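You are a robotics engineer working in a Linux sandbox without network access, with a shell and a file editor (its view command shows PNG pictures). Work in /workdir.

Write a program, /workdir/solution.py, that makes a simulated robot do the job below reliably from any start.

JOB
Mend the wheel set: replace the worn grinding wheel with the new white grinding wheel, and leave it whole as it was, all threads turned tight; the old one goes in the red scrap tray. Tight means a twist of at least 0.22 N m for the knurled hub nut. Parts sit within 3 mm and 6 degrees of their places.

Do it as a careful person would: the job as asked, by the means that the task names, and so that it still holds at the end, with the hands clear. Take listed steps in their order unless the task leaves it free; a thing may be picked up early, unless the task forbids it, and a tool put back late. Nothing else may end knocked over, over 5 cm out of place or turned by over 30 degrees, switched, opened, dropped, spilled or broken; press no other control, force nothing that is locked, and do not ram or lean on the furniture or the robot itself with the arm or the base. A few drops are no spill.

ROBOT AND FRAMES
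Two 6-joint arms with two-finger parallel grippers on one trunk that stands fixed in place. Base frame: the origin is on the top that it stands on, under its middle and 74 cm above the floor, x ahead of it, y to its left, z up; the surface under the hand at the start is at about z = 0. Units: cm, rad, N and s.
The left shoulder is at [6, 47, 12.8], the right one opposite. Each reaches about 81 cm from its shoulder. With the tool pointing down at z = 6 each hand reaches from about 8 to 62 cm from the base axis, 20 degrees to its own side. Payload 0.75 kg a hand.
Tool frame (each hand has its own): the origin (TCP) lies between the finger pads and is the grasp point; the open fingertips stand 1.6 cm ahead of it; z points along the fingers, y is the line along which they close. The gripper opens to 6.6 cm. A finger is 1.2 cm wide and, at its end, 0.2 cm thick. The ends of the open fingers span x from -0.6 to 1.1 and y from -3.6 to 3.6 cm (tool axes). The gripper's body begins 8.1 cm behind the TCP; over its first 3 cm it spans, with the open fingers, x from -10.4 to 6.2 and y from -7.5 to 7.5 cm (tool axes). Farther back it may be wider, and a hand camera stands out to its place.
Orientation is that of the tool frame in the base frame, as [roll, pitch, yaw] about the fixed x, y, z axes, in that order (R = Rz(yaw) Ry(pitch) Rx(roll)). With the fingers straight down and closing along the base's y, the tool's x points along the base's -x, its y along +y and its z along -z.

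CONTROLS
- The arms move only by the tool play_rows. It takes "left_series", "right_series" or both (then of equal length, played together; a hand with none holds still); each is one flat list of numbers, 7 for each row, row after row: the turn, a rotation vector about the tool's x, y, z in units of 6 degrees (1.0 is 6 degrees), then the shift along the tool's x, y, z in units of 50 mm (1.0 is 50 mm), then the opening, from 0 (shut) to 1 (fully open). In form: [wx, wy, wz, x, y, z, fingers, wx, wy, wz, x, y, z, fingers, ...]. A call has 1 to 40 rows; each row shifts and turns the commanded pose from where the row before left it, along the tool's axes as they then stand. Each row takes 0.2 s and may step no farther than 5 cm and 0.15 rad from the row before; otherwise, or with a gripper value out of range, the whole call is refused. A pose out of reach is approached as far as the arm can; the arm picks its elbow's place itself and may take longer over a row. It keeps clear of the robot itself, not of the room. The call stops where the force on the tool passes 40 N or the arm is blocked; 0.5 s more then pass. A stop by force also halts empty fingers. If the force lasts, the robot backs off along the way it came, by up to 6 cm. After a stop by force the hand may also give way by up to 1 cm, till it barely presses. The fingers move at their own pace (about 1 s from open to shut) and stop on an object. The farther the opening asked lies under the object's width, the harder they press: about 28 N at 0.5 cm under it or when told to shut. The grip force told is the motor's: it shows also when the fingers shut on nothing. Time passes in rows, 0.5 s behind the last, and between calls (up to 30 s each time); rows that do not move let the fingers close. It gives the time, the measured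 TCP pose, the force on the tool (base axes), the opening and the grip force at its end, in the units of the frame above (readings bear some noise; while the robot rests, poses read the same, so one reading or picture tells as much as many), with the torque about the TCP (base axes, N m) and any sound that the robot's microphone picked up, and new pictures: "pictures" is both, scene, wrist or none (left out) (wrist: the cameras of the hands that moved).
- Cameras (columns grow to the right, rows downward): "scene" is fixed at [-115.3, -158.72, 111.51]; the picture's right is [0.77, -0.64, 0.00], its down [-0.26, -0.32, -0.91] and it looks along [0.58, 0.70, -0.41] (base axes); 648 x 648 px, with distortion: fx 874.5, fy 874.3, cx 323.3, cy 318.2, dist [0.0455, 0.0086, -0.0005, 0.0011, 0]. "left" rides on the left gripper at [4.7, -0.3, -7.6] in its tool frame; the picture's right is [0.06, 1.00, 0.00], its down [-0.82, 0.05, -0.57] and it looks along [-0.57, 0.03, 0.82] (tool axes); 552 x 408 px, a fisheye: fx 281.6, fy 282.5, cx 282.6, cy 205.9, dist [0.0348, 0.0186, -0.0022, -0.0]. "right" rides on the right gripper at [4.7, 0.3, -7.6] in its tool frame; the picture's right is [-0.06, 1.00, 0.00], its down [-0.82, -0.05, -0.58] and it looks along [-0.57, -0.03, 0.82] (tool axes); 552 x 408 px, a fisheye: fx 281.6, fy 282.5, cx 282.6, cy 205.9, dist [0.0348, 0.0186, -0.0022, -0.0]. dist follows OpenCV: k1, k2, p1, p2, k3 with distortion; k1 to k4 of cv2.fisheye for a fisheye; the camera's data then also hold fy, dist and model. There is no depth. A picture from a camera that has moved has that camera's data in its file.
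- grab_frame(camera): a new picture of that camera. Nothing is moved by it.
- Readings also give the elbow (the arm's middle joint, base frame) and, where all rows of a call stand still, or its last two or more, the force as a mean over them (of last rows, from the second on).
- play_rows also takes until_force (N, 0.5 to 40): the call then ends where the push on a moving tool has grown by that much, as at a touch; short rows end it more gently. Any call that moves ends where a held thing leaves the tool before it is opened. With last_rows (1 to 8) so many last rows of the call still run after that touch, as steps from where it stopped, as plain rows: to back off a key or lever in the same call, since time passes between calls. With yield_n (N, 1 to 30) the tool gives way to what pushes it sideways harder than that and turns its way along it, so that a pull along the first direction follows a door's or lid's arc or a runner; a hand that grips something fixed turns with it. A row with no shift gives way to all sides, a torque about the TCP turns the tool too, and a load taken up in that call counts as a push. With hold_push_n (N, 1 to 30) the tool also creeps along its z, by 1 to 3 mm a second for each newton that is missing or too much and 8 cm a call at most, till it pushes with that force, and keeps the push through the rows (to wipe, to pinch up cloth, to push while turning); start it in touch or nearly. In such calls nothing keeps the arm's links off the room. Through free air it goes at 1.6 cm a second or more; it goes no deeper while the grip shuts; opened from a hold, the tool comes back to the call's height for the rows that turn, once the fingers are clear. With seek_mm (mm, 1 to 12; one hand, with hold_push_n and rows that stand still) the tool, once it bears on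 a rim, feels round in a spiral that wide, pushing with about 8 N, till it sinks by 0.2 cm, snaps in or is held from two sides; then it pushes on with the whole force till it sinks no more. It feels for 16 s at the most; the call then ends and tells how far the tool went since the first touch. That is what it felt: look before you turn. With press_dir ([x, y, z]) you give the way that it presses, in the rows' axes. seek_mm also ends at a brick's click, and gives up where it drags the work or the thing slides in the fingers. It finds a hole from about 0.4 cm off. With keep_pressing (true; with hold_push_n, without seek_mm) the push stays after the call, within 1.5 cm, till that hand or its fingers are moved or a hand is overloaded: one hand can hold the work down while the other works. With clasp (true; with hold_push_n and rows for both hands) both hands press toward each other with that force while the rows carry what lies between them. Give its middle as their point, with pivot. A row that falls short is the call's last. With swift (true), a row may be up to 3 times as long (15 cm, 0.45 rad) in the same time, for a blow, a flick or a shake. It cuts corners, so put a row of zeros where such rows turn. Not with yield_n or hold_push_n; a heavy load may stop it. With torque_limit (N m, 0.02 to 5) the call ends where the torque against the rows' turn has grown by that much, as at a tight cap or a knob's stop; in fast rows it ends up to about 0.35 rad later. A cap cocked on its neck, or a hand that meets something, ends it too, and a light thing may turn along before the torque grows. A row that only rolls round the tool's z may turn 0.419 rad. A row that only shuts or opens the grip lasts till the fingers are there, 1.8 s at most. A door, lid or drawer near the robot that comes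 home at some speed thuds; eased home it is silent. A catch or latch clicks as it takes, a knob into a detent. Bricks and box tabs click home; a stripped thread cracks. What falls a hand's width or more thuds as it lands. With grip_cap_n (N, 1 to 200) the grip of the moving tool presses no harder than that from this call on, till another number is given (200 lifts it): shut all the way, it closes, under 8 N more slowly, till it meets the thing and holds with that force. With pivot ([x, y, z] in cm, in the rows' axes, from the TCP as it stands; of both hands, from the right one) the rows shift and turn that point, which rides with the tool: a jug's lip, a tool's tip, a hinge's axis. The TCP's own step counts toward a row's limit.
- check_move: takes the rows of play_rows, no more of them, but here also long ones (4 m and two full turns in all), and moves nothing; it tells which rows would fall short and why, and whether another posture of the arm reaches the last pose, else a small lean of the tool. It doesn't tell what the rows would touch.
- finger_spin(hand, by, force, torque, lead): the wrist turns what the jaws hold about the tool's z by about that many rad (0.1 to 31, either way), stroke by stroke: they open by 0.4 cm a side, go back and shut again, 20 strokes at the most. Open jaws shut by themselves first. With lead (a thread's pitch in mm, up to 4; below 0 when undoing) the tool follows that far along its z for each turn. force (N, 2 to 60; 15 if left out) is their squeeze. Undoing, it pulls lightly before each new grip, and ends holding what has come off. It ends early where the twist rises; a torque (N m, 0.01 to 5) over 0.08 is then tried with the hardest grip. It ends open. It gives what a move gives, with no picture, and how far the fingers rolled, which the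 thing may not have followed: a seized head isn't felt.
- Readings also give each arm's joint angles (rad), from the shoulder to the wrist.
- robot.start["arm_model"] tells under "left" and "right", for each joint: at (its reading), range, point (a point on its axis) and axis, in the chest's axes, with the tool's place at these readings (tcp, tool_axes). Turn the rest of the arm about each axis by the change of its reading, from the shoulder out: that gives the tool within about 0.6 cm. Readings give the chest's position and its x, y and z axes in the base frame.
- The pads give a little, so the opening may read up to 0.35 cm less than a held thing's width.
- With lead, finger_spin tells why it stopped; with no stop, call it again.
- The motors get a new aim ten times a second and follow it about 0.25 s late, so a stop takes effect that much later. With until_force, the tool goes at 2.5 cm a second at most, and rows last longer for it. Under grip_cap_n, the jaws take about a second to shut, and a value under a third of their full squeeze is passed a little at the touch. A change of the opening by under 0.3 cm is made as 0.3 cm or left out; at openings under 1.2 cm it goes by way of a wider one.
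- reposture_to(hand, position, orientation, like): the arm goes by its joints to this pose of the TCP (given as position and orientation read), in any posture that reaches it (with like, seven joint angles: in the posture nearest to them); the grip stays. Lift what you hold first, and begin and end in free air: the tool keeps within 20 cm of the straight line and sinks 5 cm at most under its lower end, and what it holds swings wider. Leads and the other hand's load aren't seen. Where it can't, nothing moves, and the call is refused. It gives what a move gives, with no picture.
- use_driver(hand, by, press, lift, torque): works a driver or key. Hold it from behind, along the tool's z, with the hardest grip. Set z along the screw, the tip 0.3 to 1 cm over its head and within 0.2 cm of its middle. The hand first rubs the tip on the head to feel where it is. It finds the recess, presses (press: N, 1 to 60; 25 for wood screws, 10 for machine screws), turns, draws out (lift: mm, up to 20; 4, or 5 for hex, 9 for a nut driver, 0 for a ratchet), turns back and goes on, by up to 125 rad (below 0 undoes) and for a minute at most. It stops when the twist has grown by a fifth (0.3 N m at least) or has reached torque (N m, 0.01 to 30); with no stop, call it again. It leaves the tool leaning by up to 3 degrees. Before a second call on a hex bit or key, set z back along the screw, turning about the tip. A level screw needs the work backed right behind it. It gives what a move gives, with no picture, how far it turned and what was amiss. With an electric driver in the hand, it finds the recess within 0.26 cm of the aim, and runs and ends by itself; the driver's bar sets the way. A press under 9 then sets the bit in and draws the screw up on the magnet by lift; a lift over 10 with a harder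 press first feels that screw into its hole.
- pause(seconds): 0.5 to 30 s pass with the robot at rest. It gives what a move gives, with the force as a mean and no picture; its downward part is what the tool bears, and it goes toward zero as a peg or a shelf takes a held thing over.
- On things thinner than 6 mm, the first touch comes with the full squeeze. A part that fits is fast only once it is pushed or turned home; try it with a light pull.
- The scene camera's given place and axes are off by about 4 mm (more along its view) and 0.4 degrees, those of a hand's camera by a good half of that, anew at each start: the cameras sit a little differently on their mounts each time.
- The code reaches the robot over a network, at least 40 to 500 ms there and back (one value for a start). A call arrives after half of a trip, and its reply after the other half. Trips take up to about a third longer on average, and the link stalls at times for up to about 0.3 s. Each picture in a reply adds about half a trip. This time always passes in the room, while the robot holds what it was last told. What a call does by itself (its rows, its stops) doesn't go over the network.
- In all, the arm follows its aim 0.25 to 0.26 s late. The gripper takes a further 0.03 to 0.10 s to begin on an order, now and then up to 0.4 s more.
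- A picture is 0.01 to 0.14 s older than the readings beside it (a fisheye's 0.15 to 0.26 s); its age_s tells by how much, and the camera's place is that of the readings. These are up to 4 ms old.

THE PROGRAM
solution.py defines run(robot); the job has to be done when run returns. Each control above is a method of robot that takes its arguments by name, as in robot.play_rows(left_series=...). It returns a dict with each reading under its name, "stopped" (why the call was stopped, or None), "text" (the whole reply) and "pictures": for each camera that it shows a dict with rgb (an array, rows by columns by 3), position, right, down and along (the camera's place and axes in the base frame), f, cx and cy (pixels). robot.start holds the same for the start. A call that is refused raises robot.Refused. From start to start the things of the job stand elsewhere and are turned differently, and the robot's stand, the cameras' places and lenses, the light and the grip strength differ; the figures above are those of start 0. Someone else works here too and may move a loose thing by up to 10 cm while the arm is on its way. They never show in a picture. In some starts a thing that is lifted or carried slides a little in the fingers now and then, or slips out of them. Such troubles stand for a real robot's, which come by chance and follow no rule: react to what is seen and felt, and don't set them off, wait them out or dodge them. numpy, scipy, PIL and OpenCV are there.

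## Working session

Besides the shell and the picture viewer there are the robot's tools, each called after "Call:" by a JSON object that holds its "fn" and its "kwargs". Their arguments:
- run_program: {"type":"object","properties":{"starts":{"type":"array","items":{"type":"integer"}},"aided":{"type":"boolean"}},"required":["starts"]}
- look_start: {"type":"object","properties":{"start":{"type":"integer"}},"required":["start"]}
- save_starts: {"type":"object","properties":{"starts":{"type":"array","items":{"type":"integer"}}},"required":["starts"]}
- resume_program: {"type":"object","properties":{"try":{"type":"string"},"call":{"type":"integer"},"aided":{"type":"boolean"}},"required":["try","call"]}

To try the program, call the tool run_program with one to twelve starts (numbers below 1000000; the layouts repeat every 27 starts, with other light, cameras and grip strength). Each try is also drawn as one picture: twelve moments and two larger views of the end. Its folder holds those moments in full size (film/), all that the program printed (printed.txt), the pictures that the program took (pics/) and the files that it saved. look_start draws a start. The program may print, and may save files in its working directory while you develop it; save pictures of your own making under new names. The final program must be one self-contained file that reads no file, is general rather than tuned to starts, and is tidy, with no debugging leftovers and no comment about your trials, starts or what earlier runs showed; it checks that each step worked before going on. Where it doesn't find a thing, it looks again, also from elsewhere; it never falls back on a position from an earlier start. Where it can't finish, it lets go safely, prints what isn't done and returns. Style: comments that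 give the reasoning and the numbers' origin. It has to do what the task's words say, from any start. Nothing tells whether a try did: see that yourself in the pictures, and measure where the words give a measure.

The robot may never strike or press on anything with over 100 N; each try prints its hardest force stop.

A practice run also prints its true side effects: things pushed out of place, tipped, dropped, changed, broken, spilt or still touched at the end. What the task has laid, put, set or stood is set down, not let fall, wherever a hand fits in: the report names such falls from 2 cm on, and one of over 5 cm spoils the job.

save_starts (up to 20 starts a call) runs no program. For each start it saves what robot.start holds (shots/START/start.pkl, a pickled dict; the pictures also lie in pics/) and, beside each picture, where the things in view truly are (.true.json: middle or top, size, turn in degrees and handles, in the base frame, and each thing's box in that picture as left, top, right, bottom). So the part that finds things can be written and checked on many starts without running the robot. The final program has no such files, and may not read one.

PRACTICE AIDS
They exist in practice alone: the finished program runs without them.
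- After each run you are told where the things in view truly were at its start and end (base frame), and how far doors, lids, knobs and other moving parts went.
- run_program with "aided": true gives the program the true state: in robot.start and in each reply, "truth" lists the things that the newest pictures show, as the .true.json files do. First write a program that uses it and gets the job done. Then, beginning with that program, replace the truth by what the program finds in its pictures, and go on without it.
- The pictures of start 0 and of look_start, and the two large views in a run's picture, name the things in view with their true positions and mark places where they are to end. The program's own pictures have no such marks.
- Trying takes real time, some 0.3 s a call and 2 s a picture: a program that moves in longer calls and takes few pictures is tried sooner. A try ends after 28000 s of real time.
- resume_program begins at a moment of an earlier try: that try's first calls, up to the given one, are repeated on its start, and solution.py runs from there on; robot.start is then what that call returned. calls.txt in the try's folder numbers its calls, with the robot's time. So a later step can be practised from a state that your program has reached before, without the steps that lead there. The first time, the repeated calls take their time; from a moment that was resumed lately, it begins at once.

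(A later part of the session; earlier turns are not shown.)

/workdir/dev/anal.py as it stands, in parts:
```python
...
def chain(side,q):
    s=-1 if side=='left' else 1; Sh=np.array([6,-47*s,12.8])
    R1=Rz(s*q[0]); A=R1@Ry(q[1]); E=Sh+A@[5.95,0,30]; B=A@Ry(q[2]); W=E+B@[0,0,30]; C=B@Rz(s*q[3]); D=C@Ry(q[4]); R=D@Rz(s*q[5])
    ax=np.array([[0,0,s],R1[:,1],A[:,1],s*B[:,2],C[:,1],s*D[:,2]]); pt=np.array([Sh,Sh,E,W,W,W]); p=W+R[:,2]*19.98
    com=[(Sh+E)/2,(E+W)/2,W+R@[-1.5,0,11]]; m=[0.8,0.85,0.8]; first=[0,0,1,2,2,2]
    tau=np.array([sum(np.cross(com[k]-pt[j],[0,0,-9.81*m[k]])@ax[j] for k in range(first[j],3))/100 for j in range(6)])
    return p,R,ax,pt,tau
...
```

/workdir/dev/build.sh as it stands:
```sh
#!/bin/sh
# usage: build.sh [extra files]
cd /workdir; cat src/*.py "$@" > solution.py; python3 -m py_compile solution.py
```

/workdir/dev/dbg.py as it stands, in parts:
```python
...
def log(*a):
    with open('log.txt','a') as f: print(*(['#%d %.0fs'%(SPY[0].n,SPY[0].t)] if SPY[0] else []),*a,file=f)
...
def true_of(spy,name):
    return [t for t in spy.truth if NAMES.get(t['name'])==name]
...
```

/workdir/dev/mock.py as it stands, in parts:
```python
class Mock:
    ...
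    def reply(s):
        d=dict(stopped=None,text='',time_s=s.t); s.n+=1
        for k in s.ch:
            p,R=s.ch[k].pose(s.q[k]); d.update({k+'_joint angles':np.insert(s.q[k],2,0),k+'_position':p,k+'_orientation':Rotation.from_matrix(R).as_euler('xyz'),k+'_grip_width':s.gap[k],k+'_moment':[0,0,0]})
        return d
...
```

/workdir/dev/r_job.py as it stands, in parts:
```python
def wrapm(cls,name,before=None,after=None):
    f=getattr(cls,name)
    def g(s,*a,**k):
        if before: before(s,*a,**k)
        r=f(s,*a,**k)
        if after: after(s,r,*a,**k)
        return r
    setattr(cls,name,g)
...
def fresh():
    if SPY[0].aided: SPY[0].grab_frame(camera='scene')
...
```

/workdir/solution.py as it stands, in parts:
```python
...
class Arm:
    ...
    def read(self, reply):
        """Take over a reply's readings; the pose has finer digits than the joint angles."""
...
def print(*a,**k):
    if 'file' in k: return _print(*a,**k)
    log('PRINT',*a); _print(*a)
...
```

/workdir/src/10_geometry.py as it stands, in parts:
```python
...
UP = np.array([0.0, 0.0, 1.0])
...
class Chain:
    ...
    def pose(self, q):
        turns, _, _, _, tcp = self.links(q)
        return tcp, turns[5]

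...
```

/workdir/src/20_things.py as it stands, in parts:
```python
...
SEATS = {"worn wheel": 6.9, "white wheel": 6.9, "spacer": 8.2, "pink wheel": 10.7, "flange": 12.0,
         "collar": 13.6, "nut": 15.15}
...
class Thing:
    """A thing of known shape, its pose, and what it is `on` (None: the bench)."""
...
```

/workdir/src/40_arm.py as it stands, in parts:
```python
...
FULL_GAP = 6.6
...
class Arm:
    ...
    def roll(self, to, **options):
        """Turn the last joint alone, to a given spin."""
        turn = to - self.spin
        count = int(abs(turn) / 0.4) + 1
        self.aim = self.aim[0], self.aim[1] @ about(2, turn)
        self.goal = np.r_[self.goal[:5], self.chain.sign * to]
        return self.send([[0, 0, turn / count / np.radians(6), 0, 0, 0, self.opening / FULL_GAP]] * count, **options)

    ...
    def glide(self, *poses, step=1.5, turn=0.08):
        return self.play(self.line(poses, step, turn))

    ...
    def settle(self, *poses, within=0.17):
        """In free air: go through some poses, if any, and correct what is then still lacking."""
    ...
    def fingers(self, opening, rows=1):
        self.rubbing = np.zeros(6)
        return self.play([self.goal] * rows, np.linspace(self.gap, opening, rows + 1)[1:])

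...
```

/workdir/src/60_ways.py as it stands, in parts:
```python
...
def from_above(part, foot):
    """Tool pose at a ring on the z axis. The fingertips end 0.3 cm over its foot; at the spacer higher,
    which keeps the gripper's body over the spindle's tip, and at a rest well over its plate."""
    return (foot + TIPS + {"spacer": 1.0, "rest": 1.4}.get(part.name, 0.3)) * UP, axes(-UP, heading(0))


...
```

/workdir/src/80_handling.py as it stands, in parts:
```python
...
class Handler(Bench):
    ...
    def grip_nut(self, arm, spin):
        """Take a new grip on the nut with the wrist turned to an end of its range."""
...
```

```bash
cd /workdir && for d in runs/040_start*; do echo == $d; grep "FORCED\|WITHDRAW\|SCREWED\|PRINT\|STOPPED\|CRASH\|END\|PICK\|LOCATED" $d/log.txt | cut -c1-170 | head -24; done
```

```text
== runs/040_start126
#55 90s PICK nut left bearing 90 roll 0 clear 2.1 [ 1.39  0.33  1.21  0.02  1.65 -0.13]
#105 204s FORCED nut 1 forced
#105 204s WITHDRAW [('nut', 'aside'), ('collar', 'aside'), ('flange', 'aside'), ('pink wheel', 'rest'), ('spacer', 'aside'), ('worn wheel', 'tray'), ('white wheel', 'hub'
#157 287s SCREWED True
#163 293s WITHDRAWN nut [13.52  2.52 15.15] err [-0.   -0.   -0.05] tilt 0.0/0 true [13.0, 2.5, 16.2]
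#163 293s PICK nut left bearing 90 roll 0 clear 2.1 [ 1.39  0.33  1.21  0.02  1.65 -0.13]
#219 388s PICK collar right bearing 150 roll 0 clear 2.5 [ 1.43  0.54  0.89 -0.    1.73  1.99]
#236 411s FORCED collar 2 forced
#236 411s WITHDRAW [('collar', 'aside'), ('flange', 'aside'), ('pink wheel', 'rest'), ('spacer', 'aside'), ('worn wheel', 'tray'), ('white wheel', 'hub'), ('spacer', 'hub
#254 436s WITHDRAWN collar [13.64  2.54 18.24] err [0.12 0.03 4.59] tilt 0.4/0 true [13.0, 2.5, 14.4]
#262 444s LOCATED collar [13.56  2.59 13.6 ] err [ 0.03  0.07 -0.05] tilt 0.0/0 true [13.0, 2.5, 14.4] hub
#262 444s PICK flange left bearing 180 roll 0 clear 2.5 [1.39 0.33 1.21 0.02 1.65 1.44]
#275 464s PRINT Trying again, since the flange is not in the fingers.
#283 472s LOCATED flange [14.54  1.82 16.65] err [ 1.02 -0.7   4.65] tilt 0.0/0 true [13.0, 2.5, 12.8] hub
#283 472s PICK flange left bearing 210 roll 0 clear 2.5 [1.37 0.36 1.16 0.02 1.67 1.95]
#294 487s PRINT Trying again, since the flange did not come up.
#302 495s LOCATED flange [13.95  2.75 16.65] err [0.42 0.22 4.65] tilt 0.0/0 true [13.0, 2.5, 12.8] hub
#302 495s PICK flange left bearing 150 roll 0 clear 2.5 [1.38 0.32 1.22 0.02 1.65 0.91]
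#312 510s PRINT Trying again, since the flange did not come up.
#320 518s LOCATED flange [14.01  1.36 16.65] err [ 0.49 -1.17  4.65] tilt 0.0/0 true [13.0, 2.5, 12.8] hub
#320 518s PICK flange left bearing 240 roll 0 clear 2.5 [1.38 0.37 1.14 0.02 1.67 2.48]
#330 533s PRINT Trying again, since the flange did not come up.
#338 541s LOCATED flange [14.65  1.45 16.65] err [ 1.13 -1.07  4.65] tilt 0.0/0 true [13.0, 2.5, 12.8] hub
#338 541s PICK flange left bearing 120 roll 0 clear 2.5 [1.37 0.37 1.14 0.02 1.67 0.37]
== runs/040_start127
#57 92s PICK nut left bearing 30 roll 0 clear 2.1 [ 1.43  0.31  1.23 -0.    1.62 -1.19]
#106 208s FORCED nut 1 forced
#106 208s WITHDRAW [('nut', 'aside'), ('collar', 'aside'), ('flange', 'aside'), ('pink wheel', 'rest'), ('spacer', 'aside'), ('worn wheel', 'tray'), ('white wheel', 'hub'
#156 290s SCREWED True
#162 296s WITHDRAWN nut [12.19  2.47 15.15] err [ 0.   -0.   -0.05] tilt 0.0/0 true [12.0, 2.5, 16.2]
#162 296s PICK nut left bearing 30 roll 0 clear 2.1 [ 1.43  0.31  1.23 -0.    1.62 -1.19]
#221 397s PICK collar right bearing 195 roll 0 clear 2.5 [ 1.46  0.52  0.9  -0.01  1.7   1.2 ]
#237 423s FORCED collar 2 forced
#237 423s WITHDRAW [('collar', 'aside'), ('flange', 'aside'), ('pink wheel', 'rest'), ('spacer', 'aside'), ('worn wheel', 'tray'), ('white wheel', 'hub'), ('spacer', 'hub
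#255 448s WITHDRAWN collar [12.29  2.26 18.08] err [ 0.1  -0.21  4.43] tilt 0.1/0 true [12.0, 2.5, 14.4]
#269 467s LOCATED collar [12.18  2.45 13.6 ] err [-0.01 -0.02 -0.05] tilt 0.0/0 true [12.0, 2.5, 14.4] hub
#269 467s PICK flange left bearing 180 roll 0 clear 2.5 [ 1.43  0.31  1.23 -0.    1.62  1.43]
#293 504s PRINT Trying again, since the flange does not show at its place.
#303 516s LOCATED flange [-9.56 30.62  0.  ] err [0.05 0.25 0.  ] tilt 0.0/0 true [-9.8, 30.4, 0.8] None
#303 516s PICK flange left bearing 0 roll 0 clear 1.9 [ 2.32 -0.32  2.4  -0.    1.08 -0.81]
#310 527s PRINT Trying again, since no way was found to move the flange.
#320 543s LOCATED flange [-19.41  23.05  -0.  ] err [-9.8  -7.31 -0.  ] tilt 0.0/0 true [-9.8, 30.4, 0.8] None
#320 543s PRINT Trying again, since no way was found to move the flange.
#331 562s LOCATED flange [-17.71  22.96   0.  ] err [-8.1  -7.41  0.  ] tilt 0.0/0 true [-9.8, 30.4, 0.8] None
#331 562s PRINT Trying again, since no way was found to move the flange.
#340 572s LOCATED flange [-9.62 30.65 -0.  ] err [-0.01  0.28 -0.  ] tilt 0.0/0 true [-9.8, 30.4, 0.8] None
#340 572s PICK flange left bearing 0 roll 0 clear 1.8 [ 2.33 -0.32  2.4  -0.    1.08 -0.81]
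#344 578s PRINT Trying again, since no way was found to move the flange.
#353 589s LOCATED flange [-9.54 30.63 -0.  ] err [ 0.07  0.27 -0.  ] tilt 0.0/0 true [-9.8, 30.4, 0.8] None
```

```bash
cd /workdir && sh dev/build.sh && wc -l solution.py && grep -n -i "truth\|open(\|pickle\|debug\|start [0-9]" solution.py; python3 - <<'E'
import ast,re
src=open('/workdir/solution.py').read(); tree=ast.parse(src)
names=[]
for n in ast.walk(tree):
    if isinstance(n,(ast.FunctionDef,ast.ClassDef)): names.append(n.name)
for n in tree.body:
    if isinstance(n,ast.Assign):
        names+= [x.id for t in n.targets for x in ast.walk(t) if isinstance(x,ast.Name)]
for nm in names:
    if len(re.findall(r'\b'+nm+r'\b',src))<2: print('unused',nm)
# unused locals
for f in ast.walk(tree):
    if isinstance(f,ast.FunctionDef):
        st={x.id for x in ast.walk(f) if isinstance(x,ast.Name) and isinstance(x.ctx,ast.Store)}|{a.arg for a in f.args.args}
        ld={x.id for x in ast.walk(f) if isinstance(x,ast.Name) and isinstance(x.ctx,ast.Load)}
        if st-ld-{'_','self'}: print(f.name,st-ld-{'_','self'})
at={x.attr for x in ast.walk(tree) if isinstance(x,ast.Attribute) and isinstance(x.ctx,ast.Store)}-{x.attr for x in ast.walk(tree) if isinstance(x,ast.Attribute) and isinstance(x.ctx,ast.Load)}
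print('attrs',at)
E
```

```text
2030 solution.py
attrs set()
```

Call:
{"fn": "run_program", "kwargs": {"starts": [1000,1001,1002,1003,1004,1005,1006,1007,1008,1009,1010,1011]}}

```text
start 1000: the program ran to its end; ended at 840 s after 508 calls; force stops 0; side effects: none; picture: runs/041_start1000/film.png
truly, at the start (base frame, cm): white grinding wheel middle [30.0, -16.8, 4.1], turned 140.0 degrees; green wheel spacer middle [12.0, 2.5, 9.5], turned 90.0 degrees; pink grinding wheel middle [12.0, 2.5, 11.4], turned 90.0 degrees; steel flange middle [12.0, 2.5, 12.8], turned 90.0 degrees; brass thrust collar middle [12.0, 2.5, 14.4], turned 90.0 degrees; knurled hub nut middle [12.0, 2.5, 16.2], turned 90.0 degrees; worn grinding wheel middle [12.0, 2.5, 7.6], turned 90.0 degrees; scrap top [23.3, 24.1, 0.4], turned 102.0 degrees; wheel rest middle [30.0, -16.8, 2.3], turned 115.0 degrees; red scrap tray middle [23.3, 24.1, 1.5], turned 102.0 degrees; wheel rest middle [11.0, -28.5, 2.3], turned 90.0 degrees; wheel rest middle [-3.0, -13.5, 2.3], turned 90.0 degrees
truly, at the end (base frame, cm): white grinding wheel middle [12.0, 2.5, 7.6], turned -177.0 degrees; green wheel spacer middle [12.0, 2.5, 9.5], turned 30.0 degrees; pink grinding wheel middle [12.0, 2.5, 11.4], turned 106.0 degrees; steel flange middle [12.0, 2.5, 12.8], turned 121.0 degrees; brass thrust collar middle [12.0, 2.5, 14.4], turned -30.0 degrees; knurled hub nut middle [12.0, 2.5, 16.2], turned -94.0 degrees; worn grinding wheel middle [22.5, 23.6, 1.1], turned 172.0 degrees; scrap top [23.2, 24.1, 0.4], turned 102.0 degrees; red scrap tray middle [23.2, 24.1, 1.5], turned 102.0 degrees; wheel rest middle [11.0, -28.5, 2.3], turned 90.0 degrees; wheel rest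 middle [30.0, -16.8, 2.3], turned 115.0 degrees
Trying again, since the spacer did not come up.
The white wheel is on, the nut is tight and the worn wheel lies in the scrap tray.

start 1001: the program ran to its end; ended at 792 s after 466 calls; force stops 0; side effects: none; picture: runs/041_start1001/film.png
truly, at the start (base frame, cm): white grinding wheel middle [4.1, 20.4, 4.1], turned -30.0 degrees; green wheel spacer middle [18.0, 7.5, 9.5], turned -90.0 degrees; pink grinding wheel middle [18.0, 7.5, 11.4], turned -90.0 degrees; steel flange middle [18.0, 7.5, 12.8], turned -90.0 degrees; brass thrust collar middle [18.0, 7.5, 14.4], turned -90.0 degrees; knurled hub nut middle [18.0, 7.5, 16.2], turned -90.0 degrees; worn grinding wheel middle [18.0, 7.5, 7.6], turned -90.0 degrees; scrap top [16.5, -24.3, 0.4], turned -109.0 degrees; wheel rest middle [33.0, 23.5, 2.3], turned -90.0 degrees; wheel rest middle [19.0, 38.5, 2.3], turned -90.0 degrees; safety goggles middle [58.0, -36.5, 3.7], turned -110.0 degrees; wheel rest middle [4.1, 20.4, 2.3], turned -55.0 degrees; leaflet middle [56.8, -1.5, 13.3], turned -91.0 degrees; red scrap tray middle [16.5, -24.3, 1.5], turned -109.0 degrees
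truly, at the end (base frame, cm): white grinding wheel middle [18.0, 7.5, 7.6], turned 22.0 degrees; green wheel spacer middle [18.0, 7.5, 9.5], turned -90.0 degrees; pink grinding wheel middle [18.0, 7.5, 11.4], turned -91.0 degrees; steel flange middle [18.0, 7.5, 12.8], turned -90.0 degrees; brass thrust collar middle [18.0, 7.5, 14.4], turned -135.0 degrees; knurled hub nut middle [18.0, 7.5, 16.2], turned 58.0 degrees; worn grinding wheel middle [17.7, -25.7, 1.1], turned -45.0 degrees; scrap top [16.6, -24.3, 0.4], turned -109.0 degrees; wheel rest middle [19.0, 38.5, 2.3], turned -90.0 degrees; wheel rest middle [33.0, 23.5, 2.3], turned -90.0 degrees; red scrap tray middle [16.6, -24.3, 1.5], turned -109.0 degrees; safety goggles middle [58.0, -36.5, 3.7], turned -110.0 degrees; work gloves middle [58.3, 50.3, 1.3], turned -78.0 degrees
Trying again, since the robot will not let its hand go to the white wheel that way.
The white wheel is on, the nut is tight and the worn wheel lies in the scrap tray.

start 1002: the program ran to its end; ended at 893 s after 452 calls; force stops 0; side effects: none; picture: runs/041_start1002/film.png
truly, at the start (base frame, cm): white grinding wheel middle [25.9, -11.7, 4.1], turned 122.0 degrees; pink grinding wheel middle [12.0, 2.5, 11.4], turned 90.0 degrees; steel flange middle [12.0, 2.5, 12.8], turned 90.0 degrees; brass thrust collar middle [12.0, 2.5, 14.4], turned 90.0 degrees; knurled hub nut middle [12.0, 2.5, 16.2], turned 90.0 degrees; worn grinding wheel middle [12.0, 2.5, 7.6], turned 90.0 degrees; scrap top [20.4, 22.1, 0.4], turned 94.0 degrees; red scrap tray middle [20.4, 22.1, 1.5], turned 94.0 degrees; wheel rest middle [11.0, -28.5, 2.3], turned 90.0 degrees; wheel rest middle [25.9, -11.7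, 2.3], turned 97.0 degrees
truly, at the end (base frame, cm): white grinding wheel middle [12.0, 2.5, 7.6], turned 146.0 degrees; pink grinding wheel middle [12.0, 2.4, 11.4], turned 90.0 degrees; steel flange middle [12.0, 2.5, 12.8], turned 90.0 degrees; brass thrust collar middle [12.0, 2.5, 14.4], turned 75.0 degrees; knurled hub nut middle [12.0, 2.5, 16.2], turned -141.0 degrees; worn grinding wheel middle [20.1, 22.1, 1.1], turned 143.0 degrees; scrap top [20.3, 22.1, 0.4], turned 94.0 degrees; wheel rest middle [11.0, -28.5, 2.3], turned 90.0 degrees; red scrap tray middle [20.3, 22.1, 1.5], turned 94.0 degrees
The white wheel is on, the nut is tight and the worn wheel lies in the scrap tray.

start 1003: the program ran to its end; ended at 848 s after 455 calls; force stops 0; side effects: none; picture: runs/041_start1003/film.png
truly, at the start (base frame, cm): white grinding wheel middle [6.4, 20.6, 4.1], turned -95.0 degrees; pink grinding wheel middle [13.0, 2.5, 11.4], turned -90.0 degrees; steel flange middle [13.0, 2.5, 12.8], turned -90.0 degrees; brass thrust collar middle [13.0, 2.5, 14.4], turned -90.0 degrees; knurled hub nut middle [13.0, 2.5, 16.2], turned -90.0 degrees; worn grinding wheel middle [13.0, 2.5, 7.6], turned -90.0 degrees; scrap top [22.2, -24.9, 0.4], turned -78.0 degrees; leaflet middle [48.9, -5.3, 13.3], turned -83.0 degrees; wheel rest middle [28.0, 18.5, 2.3], turned -90.0 degrees; red scrap tray middle [22.2, -24.9, 1.5], turned -78.0 degrees; wheel rest middle [6.4, 20.6, 2.3], turned -120.0 degrees; wheel rest middle [14.0, 33.5, 2.3], turned -90.0 degrees
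truly, at the end (base frame, cm): white grinding wheel middle [13.0, 2.5, 7.6], turned -112.0 degrees; green wheel spacer middle [13.0, 2.5, 9.5], turned -163.0 degrees; pink grinding wheel middle [13.0, 2.5, 11.4], turned -68.0 degrees; steel flange middle [13.0, 2.5, 12.8], turned -60.0 degrees; brass thrust collar middle [13.0, 2.5, 14.4], turned -134.0 degrees; knurled hub nut middle [13.0, 2.5, 16.2], turned 66.0 degrees; worn grinding wheel middle [22.3, -25.0, 1.1], turned -165.0 degrees; scrap top [22.1, -24.9, 0.4], turned -78.0 degrees; safety goggles middle [53.0, -41.5, 3.7], turned -110.0 degrees; wheel rest middle [14.0, 33.5, 2.3], turned -90.0 degrees; red scrap tray middle [22.1, -24.9, 1.5], turned -78.0 degrees; wheel rest middle [28.0, 18.5, 2.3], turned -90.0 degrees
The white wheel is on, the nut is tight and the worn wheel lies in the scrap tray.

start 1004: the program ran to its end; ended at 779 s after 444 calls; force stops 0; side effects: none; picture: runs/041_start1004/film.png
truly, at the start (base frame, cm): white grinding wheel middle [1.7, 19.8, 4.1], turned -30.0 degrees; green wheel spacer middle [18.0, 7.5, 9.5], turned -90.0 degrees; pink grinding wheel middle [18.0, 7.5, 11.4], turned -90.0 degrees; steel flange middle [18.0, 7.5, 12.8], turned -90.0 degrees; brass thrust collar middle [18.0, 7.5, 14.4], turned -90.0 degrees; knurled hub nut middle [18.0, 7.5, 16.2], turned -90.0 degrees; worn grinding wheel middle [18.0, 7.5, 7.6], turned -90.0 degrees; scrap top [11.6, -17.8, 0.4], turned -79.0 degrees; wheel rest middle [33.0, 23.5, 2.3], turned -90.0 degrees; wheel rest middle [19.0, 38.5, 2.3], turned -90.0 degrees; leaflet middle [51.8, 8.9, 13.3], turned -83.0 degrees; safety goggles middle [58.0, -36.5, 3.7], turned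 -110.0 degrees; wheel rest middle [1.7, 19.8, 2.3], turned -55.0 degrees
truly, at the end (base frame, cm): white grinding wheel middle [18.0, 7.5, 7.6], turned 26.0 degrees; green wheel spacer middle [18.0, 7.5, 9.5], turned -90.0 degrees; pink grinding wheel middle [18.0, 7.5, 11.4], turned -90.0 degrees; steel flange middle [18.0, 7.5, 12.8], turned -180.0 degrees; brass thrust collar middle [18.0, 7.5, 14.4], turned -90.0 degrees; knurled hub nut middle [18.0, 7.5, 16.2], turned 59.0 degrees; worn grinding wheel middle [11.9, -19.3, 1.1], turned -83.0 degrees; scrap top [11.7, -17.9, 0.4], turned -79.0 degrees; wheel rest middle [19.0, 38.5, 2.3], turned -90.0 degrees; wheel rest middle [33.0, 23.5, 2.3], turned -90.0 degrees; safety goggles middle [58.0, -36.5, 3.7], turned -110.0 degrees; work gloves middle [58.3, 50.3, 1.3], turned -78.0 degrees
The white wheel is on, the nut is tight and the worn wheel lies in the scrap tray.

start 1005: the program ran to its end; ended at 811 s after 453 calls; force stops 0; side effects: none; picture: runs/041_start1005/film.png
truly, at the start (base frame, cm): white grinding wheel middle [0.8, 21.0, 4.1], turned -90.0 degrees; green wheel spacer middle [18.0, 7.5, 9.5], turned -90.0 degrees; pink grinding wheel middle [18.0, 7.5, 11.4], turned -90.0 degrees; steel flange middle [18.0, 7.5, 12.8], turned -90.0 degrees; brass thrust collar middle [18.0, 7.5, 14.4], turned -90.0 degrees; knurled hub nut middle [18.0, 7.5, 16.2], turned -90.0 degrees; worn grinding wheel middle [18.0, 7.5, 7.6], turned -90.0 degrees; scrap top [19.8, -19.7, 0.4], turned -66.0 degrees; wheel rest middle [33.0, 23.5, 2.3], turned -90.0 degrees; leaflet middle [54.8, 10.8, 13.3], turned -91.0 degrees; wheel rest middle [19.0, 38.5, 2.3], turned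 -90.0 degrees; safety goggles middle [58.0, -36.5, 3.7], turned -110.0 degrees; wheel rest middle [0.8, 21.0, 2.3], turned -115.0 degrees; red scrap tray middle [19.8, -19.7, 1.5], turned -66.0 degrees
truly, at the end (base frame, cm): white grinding wheel middle [18.0, 7.6, 7.6], turned -22.0 degrees; green wheel spacer middle [18.0, 7.5, 9.5], turned -75.0 degrees; pink grinding wheel middle [18.0, 7.5, 11.4], turned -98.0 degrees; steel flange middle [18.0, 7.5, 12.8], turned -104.0 degrees; brass thrust collar middle [18.0, 7.5, 14.4], turned -90.0 degrees; knurled hub nut middle [18.0, 7.5, 16.2], turned 59.0 degrees; worn grinding wheel middle [20.8, -19.5, 1.1], turned -150.0 degrees; scrap top [19.8, -19.7, 0.4], turned -66.0 degrees; wheel rest middle [19.0, 38.5, 2.3], turned -90.0 degrees; wheel rest middle [33.0, 23.5, 2.3], turned -90.0 degrees; safety goggles middle [58.0, -36.5, 3.7], turned -110.0 degrees; red scrap tray middle [19.8, -19.7, 1.5], turned -66.0 degrees; work gloves middle [58.3, 50.3, 1.3], turned -78.0 degrees
Trying again, since the robot will not let its hand go to the white wheel that way.
The white wheel is on, the nut is tight and the worn wheel lies in the scrap tray.

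start 1006: the program ran to its end; ended at 846 s after 448 calls; force stops 0; side effects: none; picture: runs/041_start1006/film.png
truly, at the start (base frame, cm): white grinding wheel middle [-0.1, 22.8, 4.1], turned -43.0 degrees; green wheel spacer middle [18.0, 7.5, 9.5], turned -90.0 degrees; pink grinding wheel middle [18.0, 7.5, 11.4], turned -90.0 degrees; steel flange middle [18.0, 7.5, 12.8], turned -90.0 degrees; brass thrust collar middle [18.0, 7.5, 14.4], turned -90.0 degrees; knurled hub nut middle [18.0, 7.5, 16.2], turned -90.0 degrees; worn grinding wheel middle [18.0, 7.5, 7.6], turned -90.0 degrees; scrap top [18.2, -24.3, 0.4], turned -94.0 degrees; wheel rest middle [33.0, 23.5, 2.3], turned -90.0 degrees; wheel rest middle [19.0, 38.5, 2.3], turned -90.0 degrees; leaflet middle [56.6, 12.1, 13.3], turned -94.0 degrees; safety goggles middle [58.0, -36.5, 3.7], turned -110.0 degrees; red scrap tray middle [18.2, -24.3, 1.5], turned -94.0 degrees; wheel rest middle [-0.1, 22.8, 2.3], turned -68.0 degrees
truly, at the end (base frame, cm): white grinding wheel middle [18.0, 7.6, 7.6], turned 23.0 degrees; green wheel spacer middle [18.0, 7.5, 9.5], turned -120.0 degrees; pink grinding wheel middle [18.0, 7.5, 11.4], turned -97.0 degrees; steel flange middle [18.0, 7.5, 12.8], turned -90.0 degrees; brass thrust collar middle [18.0, 7.5, 14.4], turned -90.0 degrees; knurled hub nut middle [18.0, 7.5, 16.2], turned 60.0 degrees; worn grinding wheel middle [18.1, -25.6, 1.1], turned -85.0 degrees; scrap top [18.2, -24.3, 0.4], turned -94.0 degrees; wheel rest middle [19.0, 38.5, 2.3], turned -90.0 degrees; wheel rest middle [33.0, 23.5, 2.3], turned -90.0 degrees; red scrap tray middle [18.2, -24.3, 1.5], turned -94.0 degrees; safety goggles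 middle [58.0, -36.5, 3.7], turned -110.0 degrees; work gloves middle [58.3, 50.3, 1.3], turned -78.0 degrees
The white wheel is on, the nut is tight and the worn wheel lies in the scrap tray.

start 1007: the program ran to its end; ended at 710 s after 446 calls; force stops 0; side effects: none; picture: runs/041_start1007/film.png
truly, at the start (base frame, cm): white grinding wheel middle [3.8, 16.4, 4.1], turned -38.0 degrees; green wheel spacer middle [18.0, 7.5, 9.5], turned -90.0 degrees; pink grinding wheel middle [18.0, 7.5, 11.4], turned -90.0 degrees; steel flange middle [18.0, 7.5, 12.8], turned -90.0 degrees; brass thrust collar middle [18.0, 7.5, 14.4], turned -90.0 degrees; knurled hub nut middle [18.0, 7.5, 16.2], turned -90.0 degrees; worn grinding wheel middle [18.0, 7.5, 7.6], turned -90.0 degrees; scrap top [18.3, -18.5, 0.4], turned -112.0 degrees; wheel rest middle [33.0, 23.5, 2.3], turned -90.0 degrees; leaflet middle [51.5, 10.7, 13.3], turned -96.0 degrees; wheel rest middle [19.0, 38.5, 2.3], turned -90.0 degrees; wheel rest middle [3.8, 16.4, 2.3], turned -63.0 degrees; safety goggles middle [58.0, -36.5, 3.7], turned -110.0 degrees; red scrap tray middle [18.3, -18.5, 1.5], turned -112.0 degrees
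truly, at the end (base frame, cm): white grinding wheel middle [18.0, 7.5, 7.6], turned 5.0 degrees; green wheel spacer middle [18.0, 7.5, 9.5], turned -90.0 degrees; pink grinding wheel middle [18.0, 7.5, 11.4], turned -90.0 degrees; steel flange middle [18.0, 7.5, 12.8], turned -90.0 degrees; brass thrust collar middle [18.0, 7.5, 14.4], turned -90.0 degrees; knurled hub nut middle [18.0, 7.5, 16.2], turned 60.0 degrees; worn grinding wheel middle [18.4, -18.8, 1.1], turned -68.0 degrees; scrap top [18.4, -18.5, 0.4], turned -112.0 degrees; wheel rest middle [19.0, 38.5, 2.3], turned -90.0 degrees; wheel rest middle [33.0, 23.5, 2.3], turned -90.0 degrees; safety goggles middle [58.0, -36.5, 3.7], turned -110.0 degrees; red scrap tray middle [18.4, -18.5, 1.5], turned -112.0 degrees; work gloves middle [58.3, 50.3, 1.3], turned -78.0 degrees
The white wheel is on, the nut is tight and the worn wheel lies in the scrap tray.

start 1008: the program ran to its end; ended at 716 s after 450 calls; force stops 0; side effects: none; picture: runs/041_start1008/film.png
truly, at the start (base frame, cm): white grinding wheel middle [2.1, 17.8, 4.1], turned -65.0 degrees; pink grinding wheel middle [18.0, 2.5, 11.4], turned -90.0 degrees; steel flange middle [18.0, 2.5, 12.8], turned -90.0 degrees; brass thrust collar middle [18.0, 2.5, 14.4], turned -90.0 degrees; knurled hub nut middle [18.0, 2.5, 16.2], turned -90.0 degrees; worn grinding wheel middle [18.0, 2.5, 7.6], turned -90.0 degrees; scrap top [20.5, -19.2, 0.4], turned -91.0 degrees; wheel rest middle [33.0, 18.5, 2.3], turned -90.0 degrees; leaflet middle [52.1, -5.4, 13.3], turned -85.0 degrees; red scrap tray middle [20.5, -19.2, 1.5], turned -91.0 degrees; wheel rest middle [19.0, 33.5, 2.3], turned -90.0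 degrees; wheel rest middle [2.1, 17.8, 2.3], turned -90.0 degrees
truly, at the end (base frame, cm): white grinding wheel middle [18.0, 2.5, 7.6], turned 0.0 degrees; pink grinding wheel middle [17.9, 2.5, 11.4], turned -90.0 degrees; steel flange middle [18.0, 2.5, 12.8], turned -165.0 degrees; brass thrust collar middle [18.0, 2.5, 14.4], turned -105.0 degrees; knurled hub nut middle [18.0, 2.5, 16.2], turned 61.0 degrees; worn grinding wheel middle [20.3, -20.5, 1.1], turned -97.0 degrees; scrap top [20.5, -19.2, 0.4], turned -91.0 degrees; wheel rest middle [19.0, 33.5, 2.3], turned -90.0 degrees; safety goggles middle [58.0, -41.5, 3.7], turned -110.0 degrees; wheel rest middle [33.0, 18.5, 2.3], turned -90.0 degrees; red scrap tray middle [20.5, -19.2, 1.5], turned -91.0 degrees; work gloves middle [58.2, 45.3, 1.3], turned -78.0 degrees
The white wheel is on, the nut is tight and the worn wheel lies in the scrap tray.

start 1009: the program ran to its end; ended at 869 s after 476 calls; force stops 0; side effects: none; picture: runs/041_start1009/film.png
truly, at the start (base frame, cm): white grinding wheel middle [0.0, 21.1, 4.1], turned -103.0 degrees; green wheel spacer middle [13.0, 2.5, 9.5], turned -90.0 degrees; pink grinding wheel middle [13.0, 2.5, 11.4], turned -90.0 degrees; steel flange middle [13.0, 2.5, 12.8], turned -90.0 degrees; brass thrust collar middle [13.0, 2.5, 14.4], turned -90.0 degrees; knurled hub nut middle [13.0, 2.5, 16.2], turned -90.0 degrees; worn grinding wheel middle [13.0, 2.5, 7.6], turned -90.0 degrees; scrap top [15.5, -20.8, 0.4], turned -53.0 degrees; wheel rest middle [28.0, 18.5, 2.3], turned -90.0 degrees; leaflet middle [45.3, 1.1, 13.3], turned -94.0 degrees; safety goggles middle [53.0, -41.5, 3.7], turned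 -110.0 degrees; wheel rest middle [14.0, 33.5, 2.3], turned -90.0 degrees; wheel rest middle [0.0, 21.1, 2.3], turned -128.0 degrees; red scrap tray middle [15.5, -20.8, 1.5], turned -53.0 degrees
truly, at the end (base frame, cm): white grinding wheel middle [13.0, 2.5, 7.6], turned -33.0 degrees; green wheel spacer middle [13.0, 2.5, 9.5], turned 124.0 degrees; pink grinding wheel middle [13.0, 2.5, 11.4], turned -59.0 degrees; steel flange middle [13.0, 2.5, 12.8], turned -120.0 degrees; brass thrust collar middle [13.0, 2.5, 14.4], turned -149.0 degrees; knurled hub nut middle [13.0, 2.5, 16.2], turned 36.0 degrees; worn grinding wheel middle [14.5, -21.3, 1.1], turned -179.0 degrees; scrap top [15.4, -20.8, 0.4], turned -53.0 degrees; wheel rest middle [14.0, 33.5, 2.3], turned -90.0 degrees; safety goggles middle [53.0, -41.5, 3.7], turned -110.0 degrees; work gloves middle [53.3, 45.3, 1.3], turned -78.0 degrees; wheel rest middle [28.0, 18.5, 2.3], turned -90.0 degrees; red scrap tray middle [15.4, -20.8, 1.5], turned -53.0 degrees
Trying again, since the collar is not in the fingers.
The white wheel is on, the nut is tight and the worn wheel lies in the scrap tray.

start 1010: the program ran to its end; ended at 716 s after 452 calls; force stops 0; side effects: none; picture: runs/041_start1010/film.png
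truly, at the start (base frame, cm): white grinding wheel middle [16.1, 25.7, 4.1], turned -80.0 degrees; green wheel spacer middle [18.0, 7.5, 9.5], turned -90.0 degrees; pink grinding wheel middle [18.0, 7.5, 11.4], turned -90.0 degrees; steel flange middle [18.0, 7.5, 12.8], turned -90.0 degrees; brass thrust collar middle [18.0, 7.5, 14.4], turned -90.0 degrees; knurled hub nut middle [18.0, 7.5, 16.2], turned -90.0 degrees; worn grinding wheel middle [18.0, 7.5, 7.6], turned -90.0 degrees; scrap top [17.1, -22.8, 0.4], turned -96.0 degrees; wheel rest middle [33.0, 23.5, 2.3], turned -90.0 degrees; wheel rest middle [16.1, 25.7, 2.3], turned -105.0 degrees; wheel rest middle [19.0, 38.5, 2.3], turned -90.0 degrees; safety goggles middle [58.0, -36.5, 3.7], turned -110.0 degrees; red scrap tray middle [17.1, -22.8, 1.5], turned -96.0 degrees; leaflet middle [51.4, -0.4, 13.3], turned -84.0 degrees
truly, at the end (base frame, cm): white grinding wheel middle [18.0, 7.5, 7.6], turned -105.0 degrees; green wheel spacer middle [18.0, 7.5, 9.5], turned -135.0 degrees; pink grinding wheel middle [18.0, 7.5, 11.4], turned -126.0 degrees; steel flange middle [18.0, 7.5, 12.8], turned -87.0 degrees; brass thrust collar middle [18.0, 7.5, 14.4], turned -120.0 degrees; knurled hub nut middle [18.0, 7.5, 16.2], turned 56.0 degrees; worn grinding wheel middle [17.2, -23.8, 1.1], turned -97.0 degrees; scrap top [17.1, -22.9, 0.4], turned -96.0 degrees; wheel rest middle [19.0, 38.5, 2.3], turned -90.0 degrees; wheel rest middle [33.0, 23.5, 2.3], turned -90.0 degrees; wheel rest middle [16.1, 25.7, 2.3], turned -105.0 degrees; red scrap tray middle [17.1, -22.9, 1.5], turned -96.0 degrees; safety goggles middle [58.0, -36.5, 3.7], turned -110.0 degrees; work gloves middle [58.3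, 50.3, 1.3], turned -78.0 degrees
The white wheel is on, the nut is tight and the worn wheel lies in the scrap tray.

start 1011: the program ran to its end; ended at 850 s after 450 calls; force stops 0; side effects: none; picture: runs/041_start1011/film.png
truly, at the start (base frame, cm): white grinding wheel middle [8.1, 19.1, 4.1], turned -57.0 degrees; pink grinding wheel middle [18.0, 7.5, 11.4], turned -90.0 degrees; steel flange middle [18.0, 7.5, 12.8], turned -90.0 degrees; brass thrust collar middle [18.0, 7.5, 14.4], turned -90.0 degrees; knurled hub nut middle [18.0, 7.5, 16.2], turned -90.0 degrees; worn grinding wheel middle [18.0, 7.5, 7.6], turned -90.0 degrees; scrap top [24.1, -20.8, 0.4], turned -59.0 degrees; wheel rest middle [33.0, 23.5, 2.3], turned -90.0 degrees; wheel rest middle [19.0, 38.5, 2.3], turned -90.0 degrees; wheel rest middle [8.1, 19.1, 2.3], turned -82.0 degrees; safety goggles middle [58.0, -36.5, 3.7], turned -110.0 degrees; leaflet middle [55.4, 1.8, 13.3], turned -85.0 degrees; red scrap tray middle [24.1, -20.8, 1.5], turned -59.0 degrees
truly, at the end (base frame, cm): white grinding wheel middle [18.0, 7.5, 7.6], turned -12.0 degrees; pink grinding wheel middle [18.0, 7.5, 11.4], turned -89.0 degrees; steel flange middle [18.0, 7.5, 12.8], turned -179.0 degrees; brass thrust collar middle [18.0, 7.5, 14.4], turned -90.0 degrees; knurled hub nut middle [18.0, 7.5, 16.2], turned 40.0 degrees; worn grinding wheel middle [23.7, -19.6, 1.1], turned -63.0 degrees; scrap top [24.1, -20.7, 0.4], turned -59.0 degrees; wheel rest middle [19.0, 38.5, 2.3], turned -90.0 degrees; wheel rest middle [33.0, 23.5, 2.3], turned -90.0 degrees; red scrap tray middle [24.1, -20.7, 1.5], turned -59.0 degrees; safety goggles middle [58.0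, -36.5, 3.7], turned -110.0 degrees; work gloves middle [58.3, 50.3, 1.3], turned -78.0 degrees
The white wheel is on, the nut is tight and the worn wheel lies in the scrap tray.
```

View /workdir/runs/041_start1000/film.png

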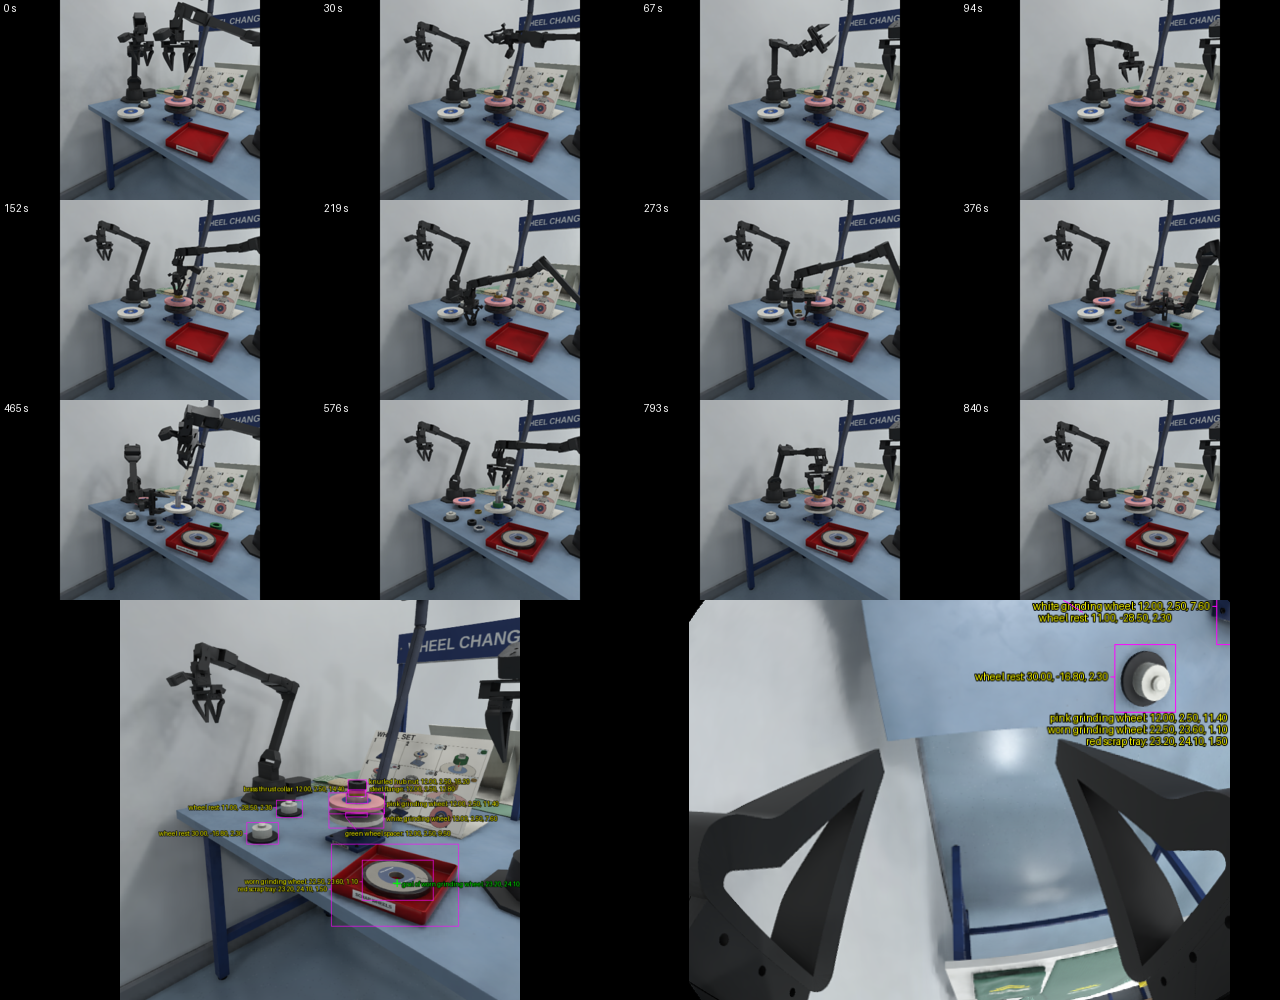

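```bash
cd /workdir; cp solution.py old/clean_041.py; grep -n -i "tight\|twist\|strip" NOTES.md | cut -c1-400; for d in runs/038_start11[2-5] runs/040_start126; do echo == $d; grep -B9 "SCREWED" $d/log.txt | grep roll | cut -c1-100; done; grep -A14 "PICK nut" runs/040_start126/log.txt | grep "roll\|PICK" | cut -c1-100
```

```text
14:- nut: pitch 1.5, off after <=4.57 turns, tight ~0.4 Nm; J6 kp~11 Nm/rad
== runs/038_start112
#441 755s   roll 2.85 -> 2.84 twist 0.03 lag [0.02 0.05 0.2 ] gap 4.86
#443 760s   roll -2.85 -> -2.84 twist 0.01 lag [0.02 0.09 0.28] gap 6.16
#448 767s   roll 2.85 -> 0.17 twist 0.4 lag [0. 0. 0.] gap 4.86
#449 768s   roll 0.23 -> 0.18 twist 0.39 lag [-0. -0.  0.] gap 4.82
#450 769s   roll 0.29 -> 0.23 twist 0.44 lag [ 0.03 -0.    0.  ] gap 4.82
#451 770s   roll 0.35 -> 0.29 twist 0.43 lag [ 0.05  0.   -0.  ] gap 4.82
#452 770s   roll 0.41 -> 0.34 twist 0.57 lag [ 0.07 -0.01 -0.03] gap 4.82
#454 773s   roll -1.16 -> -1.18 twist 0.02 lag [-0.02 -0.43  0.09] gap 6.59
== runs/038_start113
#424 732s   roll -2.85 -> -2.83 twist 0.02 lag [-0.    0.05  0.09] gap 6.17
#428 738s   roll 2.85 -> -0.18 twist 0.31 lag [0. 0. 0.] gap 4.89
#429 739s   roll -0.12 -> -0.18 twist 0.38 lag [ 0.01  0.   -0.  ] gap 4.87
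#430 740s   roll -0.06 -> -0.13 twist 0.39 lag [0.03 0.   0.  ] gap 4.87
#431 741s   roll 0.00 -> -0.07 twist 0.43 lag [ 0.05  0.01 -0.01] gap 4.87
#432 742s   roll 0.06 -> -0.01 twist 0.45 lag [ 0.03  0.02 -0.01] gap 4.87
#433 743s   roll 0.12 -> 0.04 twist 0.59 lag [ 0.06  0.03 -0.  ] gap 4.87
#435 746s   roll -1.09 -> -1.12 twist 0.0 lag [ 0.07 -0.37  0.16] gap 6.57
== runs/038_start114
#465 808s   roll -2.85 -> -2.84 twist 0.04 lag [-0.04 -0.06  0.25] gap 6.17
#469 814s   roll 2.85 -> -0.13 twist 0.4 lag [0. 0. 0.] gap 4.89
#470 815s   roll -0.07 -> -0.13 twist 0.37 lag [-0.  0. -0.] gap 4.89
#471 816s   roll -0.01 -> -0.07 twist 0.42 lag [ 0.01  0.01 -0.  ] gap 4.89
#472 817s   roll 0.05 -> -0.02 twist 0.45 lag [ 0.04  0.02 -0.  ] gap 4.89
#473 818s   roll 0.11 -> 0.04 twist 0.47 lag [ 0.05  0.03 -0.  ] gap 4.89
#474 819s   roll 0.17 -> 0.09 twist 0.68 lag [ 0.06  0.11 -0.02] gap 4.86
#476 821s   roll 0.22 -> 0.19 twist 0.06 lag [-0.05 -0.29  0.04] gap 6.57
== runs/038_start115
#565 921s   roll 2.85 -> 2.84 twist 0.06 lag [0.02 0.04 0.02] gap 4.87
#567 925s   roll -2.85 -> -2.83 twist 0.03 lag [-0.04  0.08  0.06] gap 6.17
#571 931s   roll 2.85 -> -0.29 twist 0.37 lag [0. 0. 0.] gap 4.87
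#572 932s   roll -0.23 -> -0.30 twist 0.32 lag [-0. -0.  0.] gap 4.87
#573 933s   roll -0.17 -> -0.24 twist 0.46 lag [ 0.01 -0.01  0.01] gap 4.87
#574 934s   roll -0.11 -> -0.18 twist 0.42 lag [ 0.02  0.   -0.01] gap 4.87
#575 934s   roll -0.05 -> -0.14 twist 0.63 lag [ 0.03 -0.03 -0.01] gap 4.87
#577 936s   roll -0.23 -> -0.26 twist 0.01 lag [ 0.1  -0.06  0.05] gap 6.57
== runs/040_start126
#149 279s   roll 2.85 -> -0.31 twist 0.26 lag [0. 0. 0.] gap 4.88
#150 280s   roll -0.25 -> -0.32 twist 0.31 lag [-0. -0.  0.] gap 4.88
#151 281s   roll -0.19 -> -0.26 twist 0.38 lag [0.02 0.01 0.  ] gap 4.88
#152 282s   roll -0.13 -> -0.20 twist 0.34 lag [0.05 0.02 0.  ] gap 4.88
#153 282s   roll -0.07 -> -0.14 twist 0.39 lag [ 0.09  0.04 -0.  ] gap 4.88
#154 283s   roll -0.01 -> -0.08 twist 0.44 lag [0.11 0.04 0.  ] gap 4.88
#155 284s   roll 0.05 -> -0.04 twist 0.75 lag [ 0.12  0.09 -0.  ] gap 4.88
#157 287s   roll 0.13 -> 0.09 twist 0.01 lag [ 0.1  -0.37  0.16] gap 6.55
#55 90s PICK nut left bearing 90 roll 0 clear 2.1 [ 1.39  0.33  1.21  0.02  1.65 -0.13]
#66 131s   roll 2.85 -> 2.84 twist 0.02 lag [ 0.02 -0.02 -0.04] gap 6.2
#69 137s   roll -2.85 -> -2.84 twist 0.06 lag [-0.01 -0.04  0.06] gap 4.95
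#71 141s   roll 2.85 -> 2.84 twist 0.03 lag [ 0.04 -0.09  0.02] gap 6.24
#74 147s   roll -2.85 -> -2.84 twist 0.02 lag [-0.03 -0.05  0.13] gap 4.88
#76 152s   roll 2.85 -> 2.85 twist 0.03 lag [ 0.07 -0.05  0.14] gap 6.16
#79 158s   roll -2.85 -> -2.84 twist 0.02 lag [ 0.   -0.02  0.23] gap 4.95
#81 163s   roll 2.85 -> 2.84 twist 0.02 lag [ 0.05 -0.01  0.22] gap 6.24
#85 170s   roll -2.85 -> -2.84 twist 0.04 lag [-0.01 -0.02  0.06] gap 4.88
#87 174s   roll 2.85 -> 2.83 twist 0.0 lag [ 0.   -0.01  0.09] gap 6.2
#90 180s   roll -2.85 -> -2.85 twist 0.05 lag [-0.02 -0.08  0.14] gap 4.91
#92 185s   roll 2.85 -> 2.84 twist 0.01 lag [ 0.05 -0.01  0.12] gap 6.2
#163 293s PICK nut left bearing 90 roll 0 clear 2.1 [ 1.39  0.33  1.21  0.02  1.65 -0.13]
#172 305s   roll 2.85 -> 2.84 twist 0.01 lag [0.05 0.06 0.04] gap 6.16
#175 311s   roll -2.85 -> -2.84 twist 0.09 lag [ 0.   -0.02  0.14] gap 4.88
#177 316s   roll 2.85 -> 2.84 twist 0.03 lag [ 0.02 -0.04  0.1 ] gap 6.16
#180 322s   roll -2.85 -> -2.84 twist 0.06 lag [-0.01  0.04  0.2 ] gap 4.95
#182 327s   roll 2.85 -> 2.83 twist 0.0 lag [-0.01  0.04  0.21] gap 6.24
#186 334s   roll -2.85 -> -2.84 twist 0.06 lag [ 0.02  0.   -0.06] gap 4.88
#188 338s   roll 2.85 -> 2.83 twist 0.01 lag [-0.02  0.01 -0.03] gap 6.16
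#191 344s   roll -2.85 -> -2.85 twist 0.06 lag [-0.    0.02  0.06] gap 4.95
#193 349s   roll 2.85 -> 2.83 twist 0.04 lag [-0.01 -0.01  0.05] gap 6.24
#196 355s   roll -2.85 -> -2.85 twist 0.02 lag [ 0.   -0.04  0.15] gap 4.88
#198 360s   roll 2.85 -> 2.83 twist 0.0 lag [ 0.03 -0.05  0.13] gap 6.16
```

```bash
cd /workdir && grep -h "saved s13\|saved s02" runs/038_start113/log.txt runs/038_start114/log.txt; cat > dev/r_break.py <<'E'

RESUME='/workdir/runs/038_start113/s13.pkl'
def EXTRA(job,spy):
    for t in job.room.things: t.colour=t.pieces[0][4]
    w=job.work
    def undo(arm):
        p=job.hub.p+from_above(Thing('nut',UP),SEATS['nut'])[0]
        arm.settle((p+2.3*UP,arm.pose[1])); arm.settle((p,arm.pose[1]))
        job.grip_nut(arm,1.0); out=[]
        for i in range(45):
            arm.roll(arm.spin-0.02); out.append((round(arm.chain.sign*arm.q[5],3),arm.reply[arm.side+'_moment'][2],arm.gap,[t['yaw'] for t in true_of(spy,'nut')]))
            if i%3==0: fresh()
        log('UNDO','\n'.join(map(str,out)))
        arm.fingers(FULL_GAP); arm.glide((p+5*UP,arm.pose[1]))
    def work():
        w(); undo(job.way.arm)
    job.work=work
    wrapm(Arm,'roll',after=lambda s,r,to,**k:(fresh(),log('     nut yaw',[(t['yaw'],t['centre']) for t in true_of(spy,'nut')])))
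E
sh dev/build.sh dev/dbg.py dev/r_job.py dev/r_break.py
```

```text
#59 96s saved s02
#373 648s saved s13
#53 90s saved s02
#413 718s saved s13
```

Call:
{"fn": "resume_program", "kwargs": {"try": "runs/038_start113", "call": 373, "aided": true}}

```text
start 113: the program ran to its end; ended at 829 s after 208 calls; force stops 0; side effects: none; picture: runs/042_start113/film.png
truly, at the start (base frame, cm): white grinding wheel middle [1.7, 19.8, 4.1], turned -30.0 degrees; pink grinding wheel middle [18.0, 7.5, 11.4], turned -90.0 degrees; steel flange middle [18.0, 7.5, 12.8], turned -90.0 degrees; brass thrust collar middle [18.0, 7.5, 14.4], turned -90.0 degrees; knurled hub nut middle [18.0, 7.5, 16.2], turned -90.0 degrees; worn grinding wheel middle [18.0, 7.5, 7.6], turned -90.0 degrees; scrap top [11.6, -17.8, 0.4], turned -79.0 degrees; wheel rest middle [33.0, 23.5, 2.3], turned -90.0 degrees; wheel rest middle [19.0, 38.5, 2.3], turned -90.0 degrees; leaflet middle [51.8, 8.9, 13.3], turned -83.0 degrees; safety goggles middle [58.0, -36.5, 3.7], turned -110.0 degrees; wheel rest middle [1.7, 19.8, 2.3], turned -55.0 degrees
truly, at the end (base frame, cm): white grinding wheel middle [18.0, 7.5, 7.6], turned 25.0 degrees; pink grinding wheel middle [18.0, 7.5, 11.4], turned -89.0 degrees; steel flange middle [18.0, 7.5, 12.8], turned -180.0 degrees; brass thrust collar middle [18.0, 7.5, 14.4], turned -90.0 degrees; knurled hub nut middle [18.0, 7.5, 16.2], turned 109.0 degrees; worn grinding wheel middle [10.5, -17.4, 1.1], turned -83.0 degrees; scrap top [11.6, -17.8, 0.4], turned -79.0 degrees; wheel rest middle [19.0, 38.5, 2.3], turned -90.0 degrees; wheel rest middle [33.0, 23.5, 2.3], turned -90.0 degrees; safety goggles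 middle [58.0, -36.5, 3.7], turned -110.0 degrees; work gloves middle [58.3, 50.3, 1.3], turned -78.0 degrees
```

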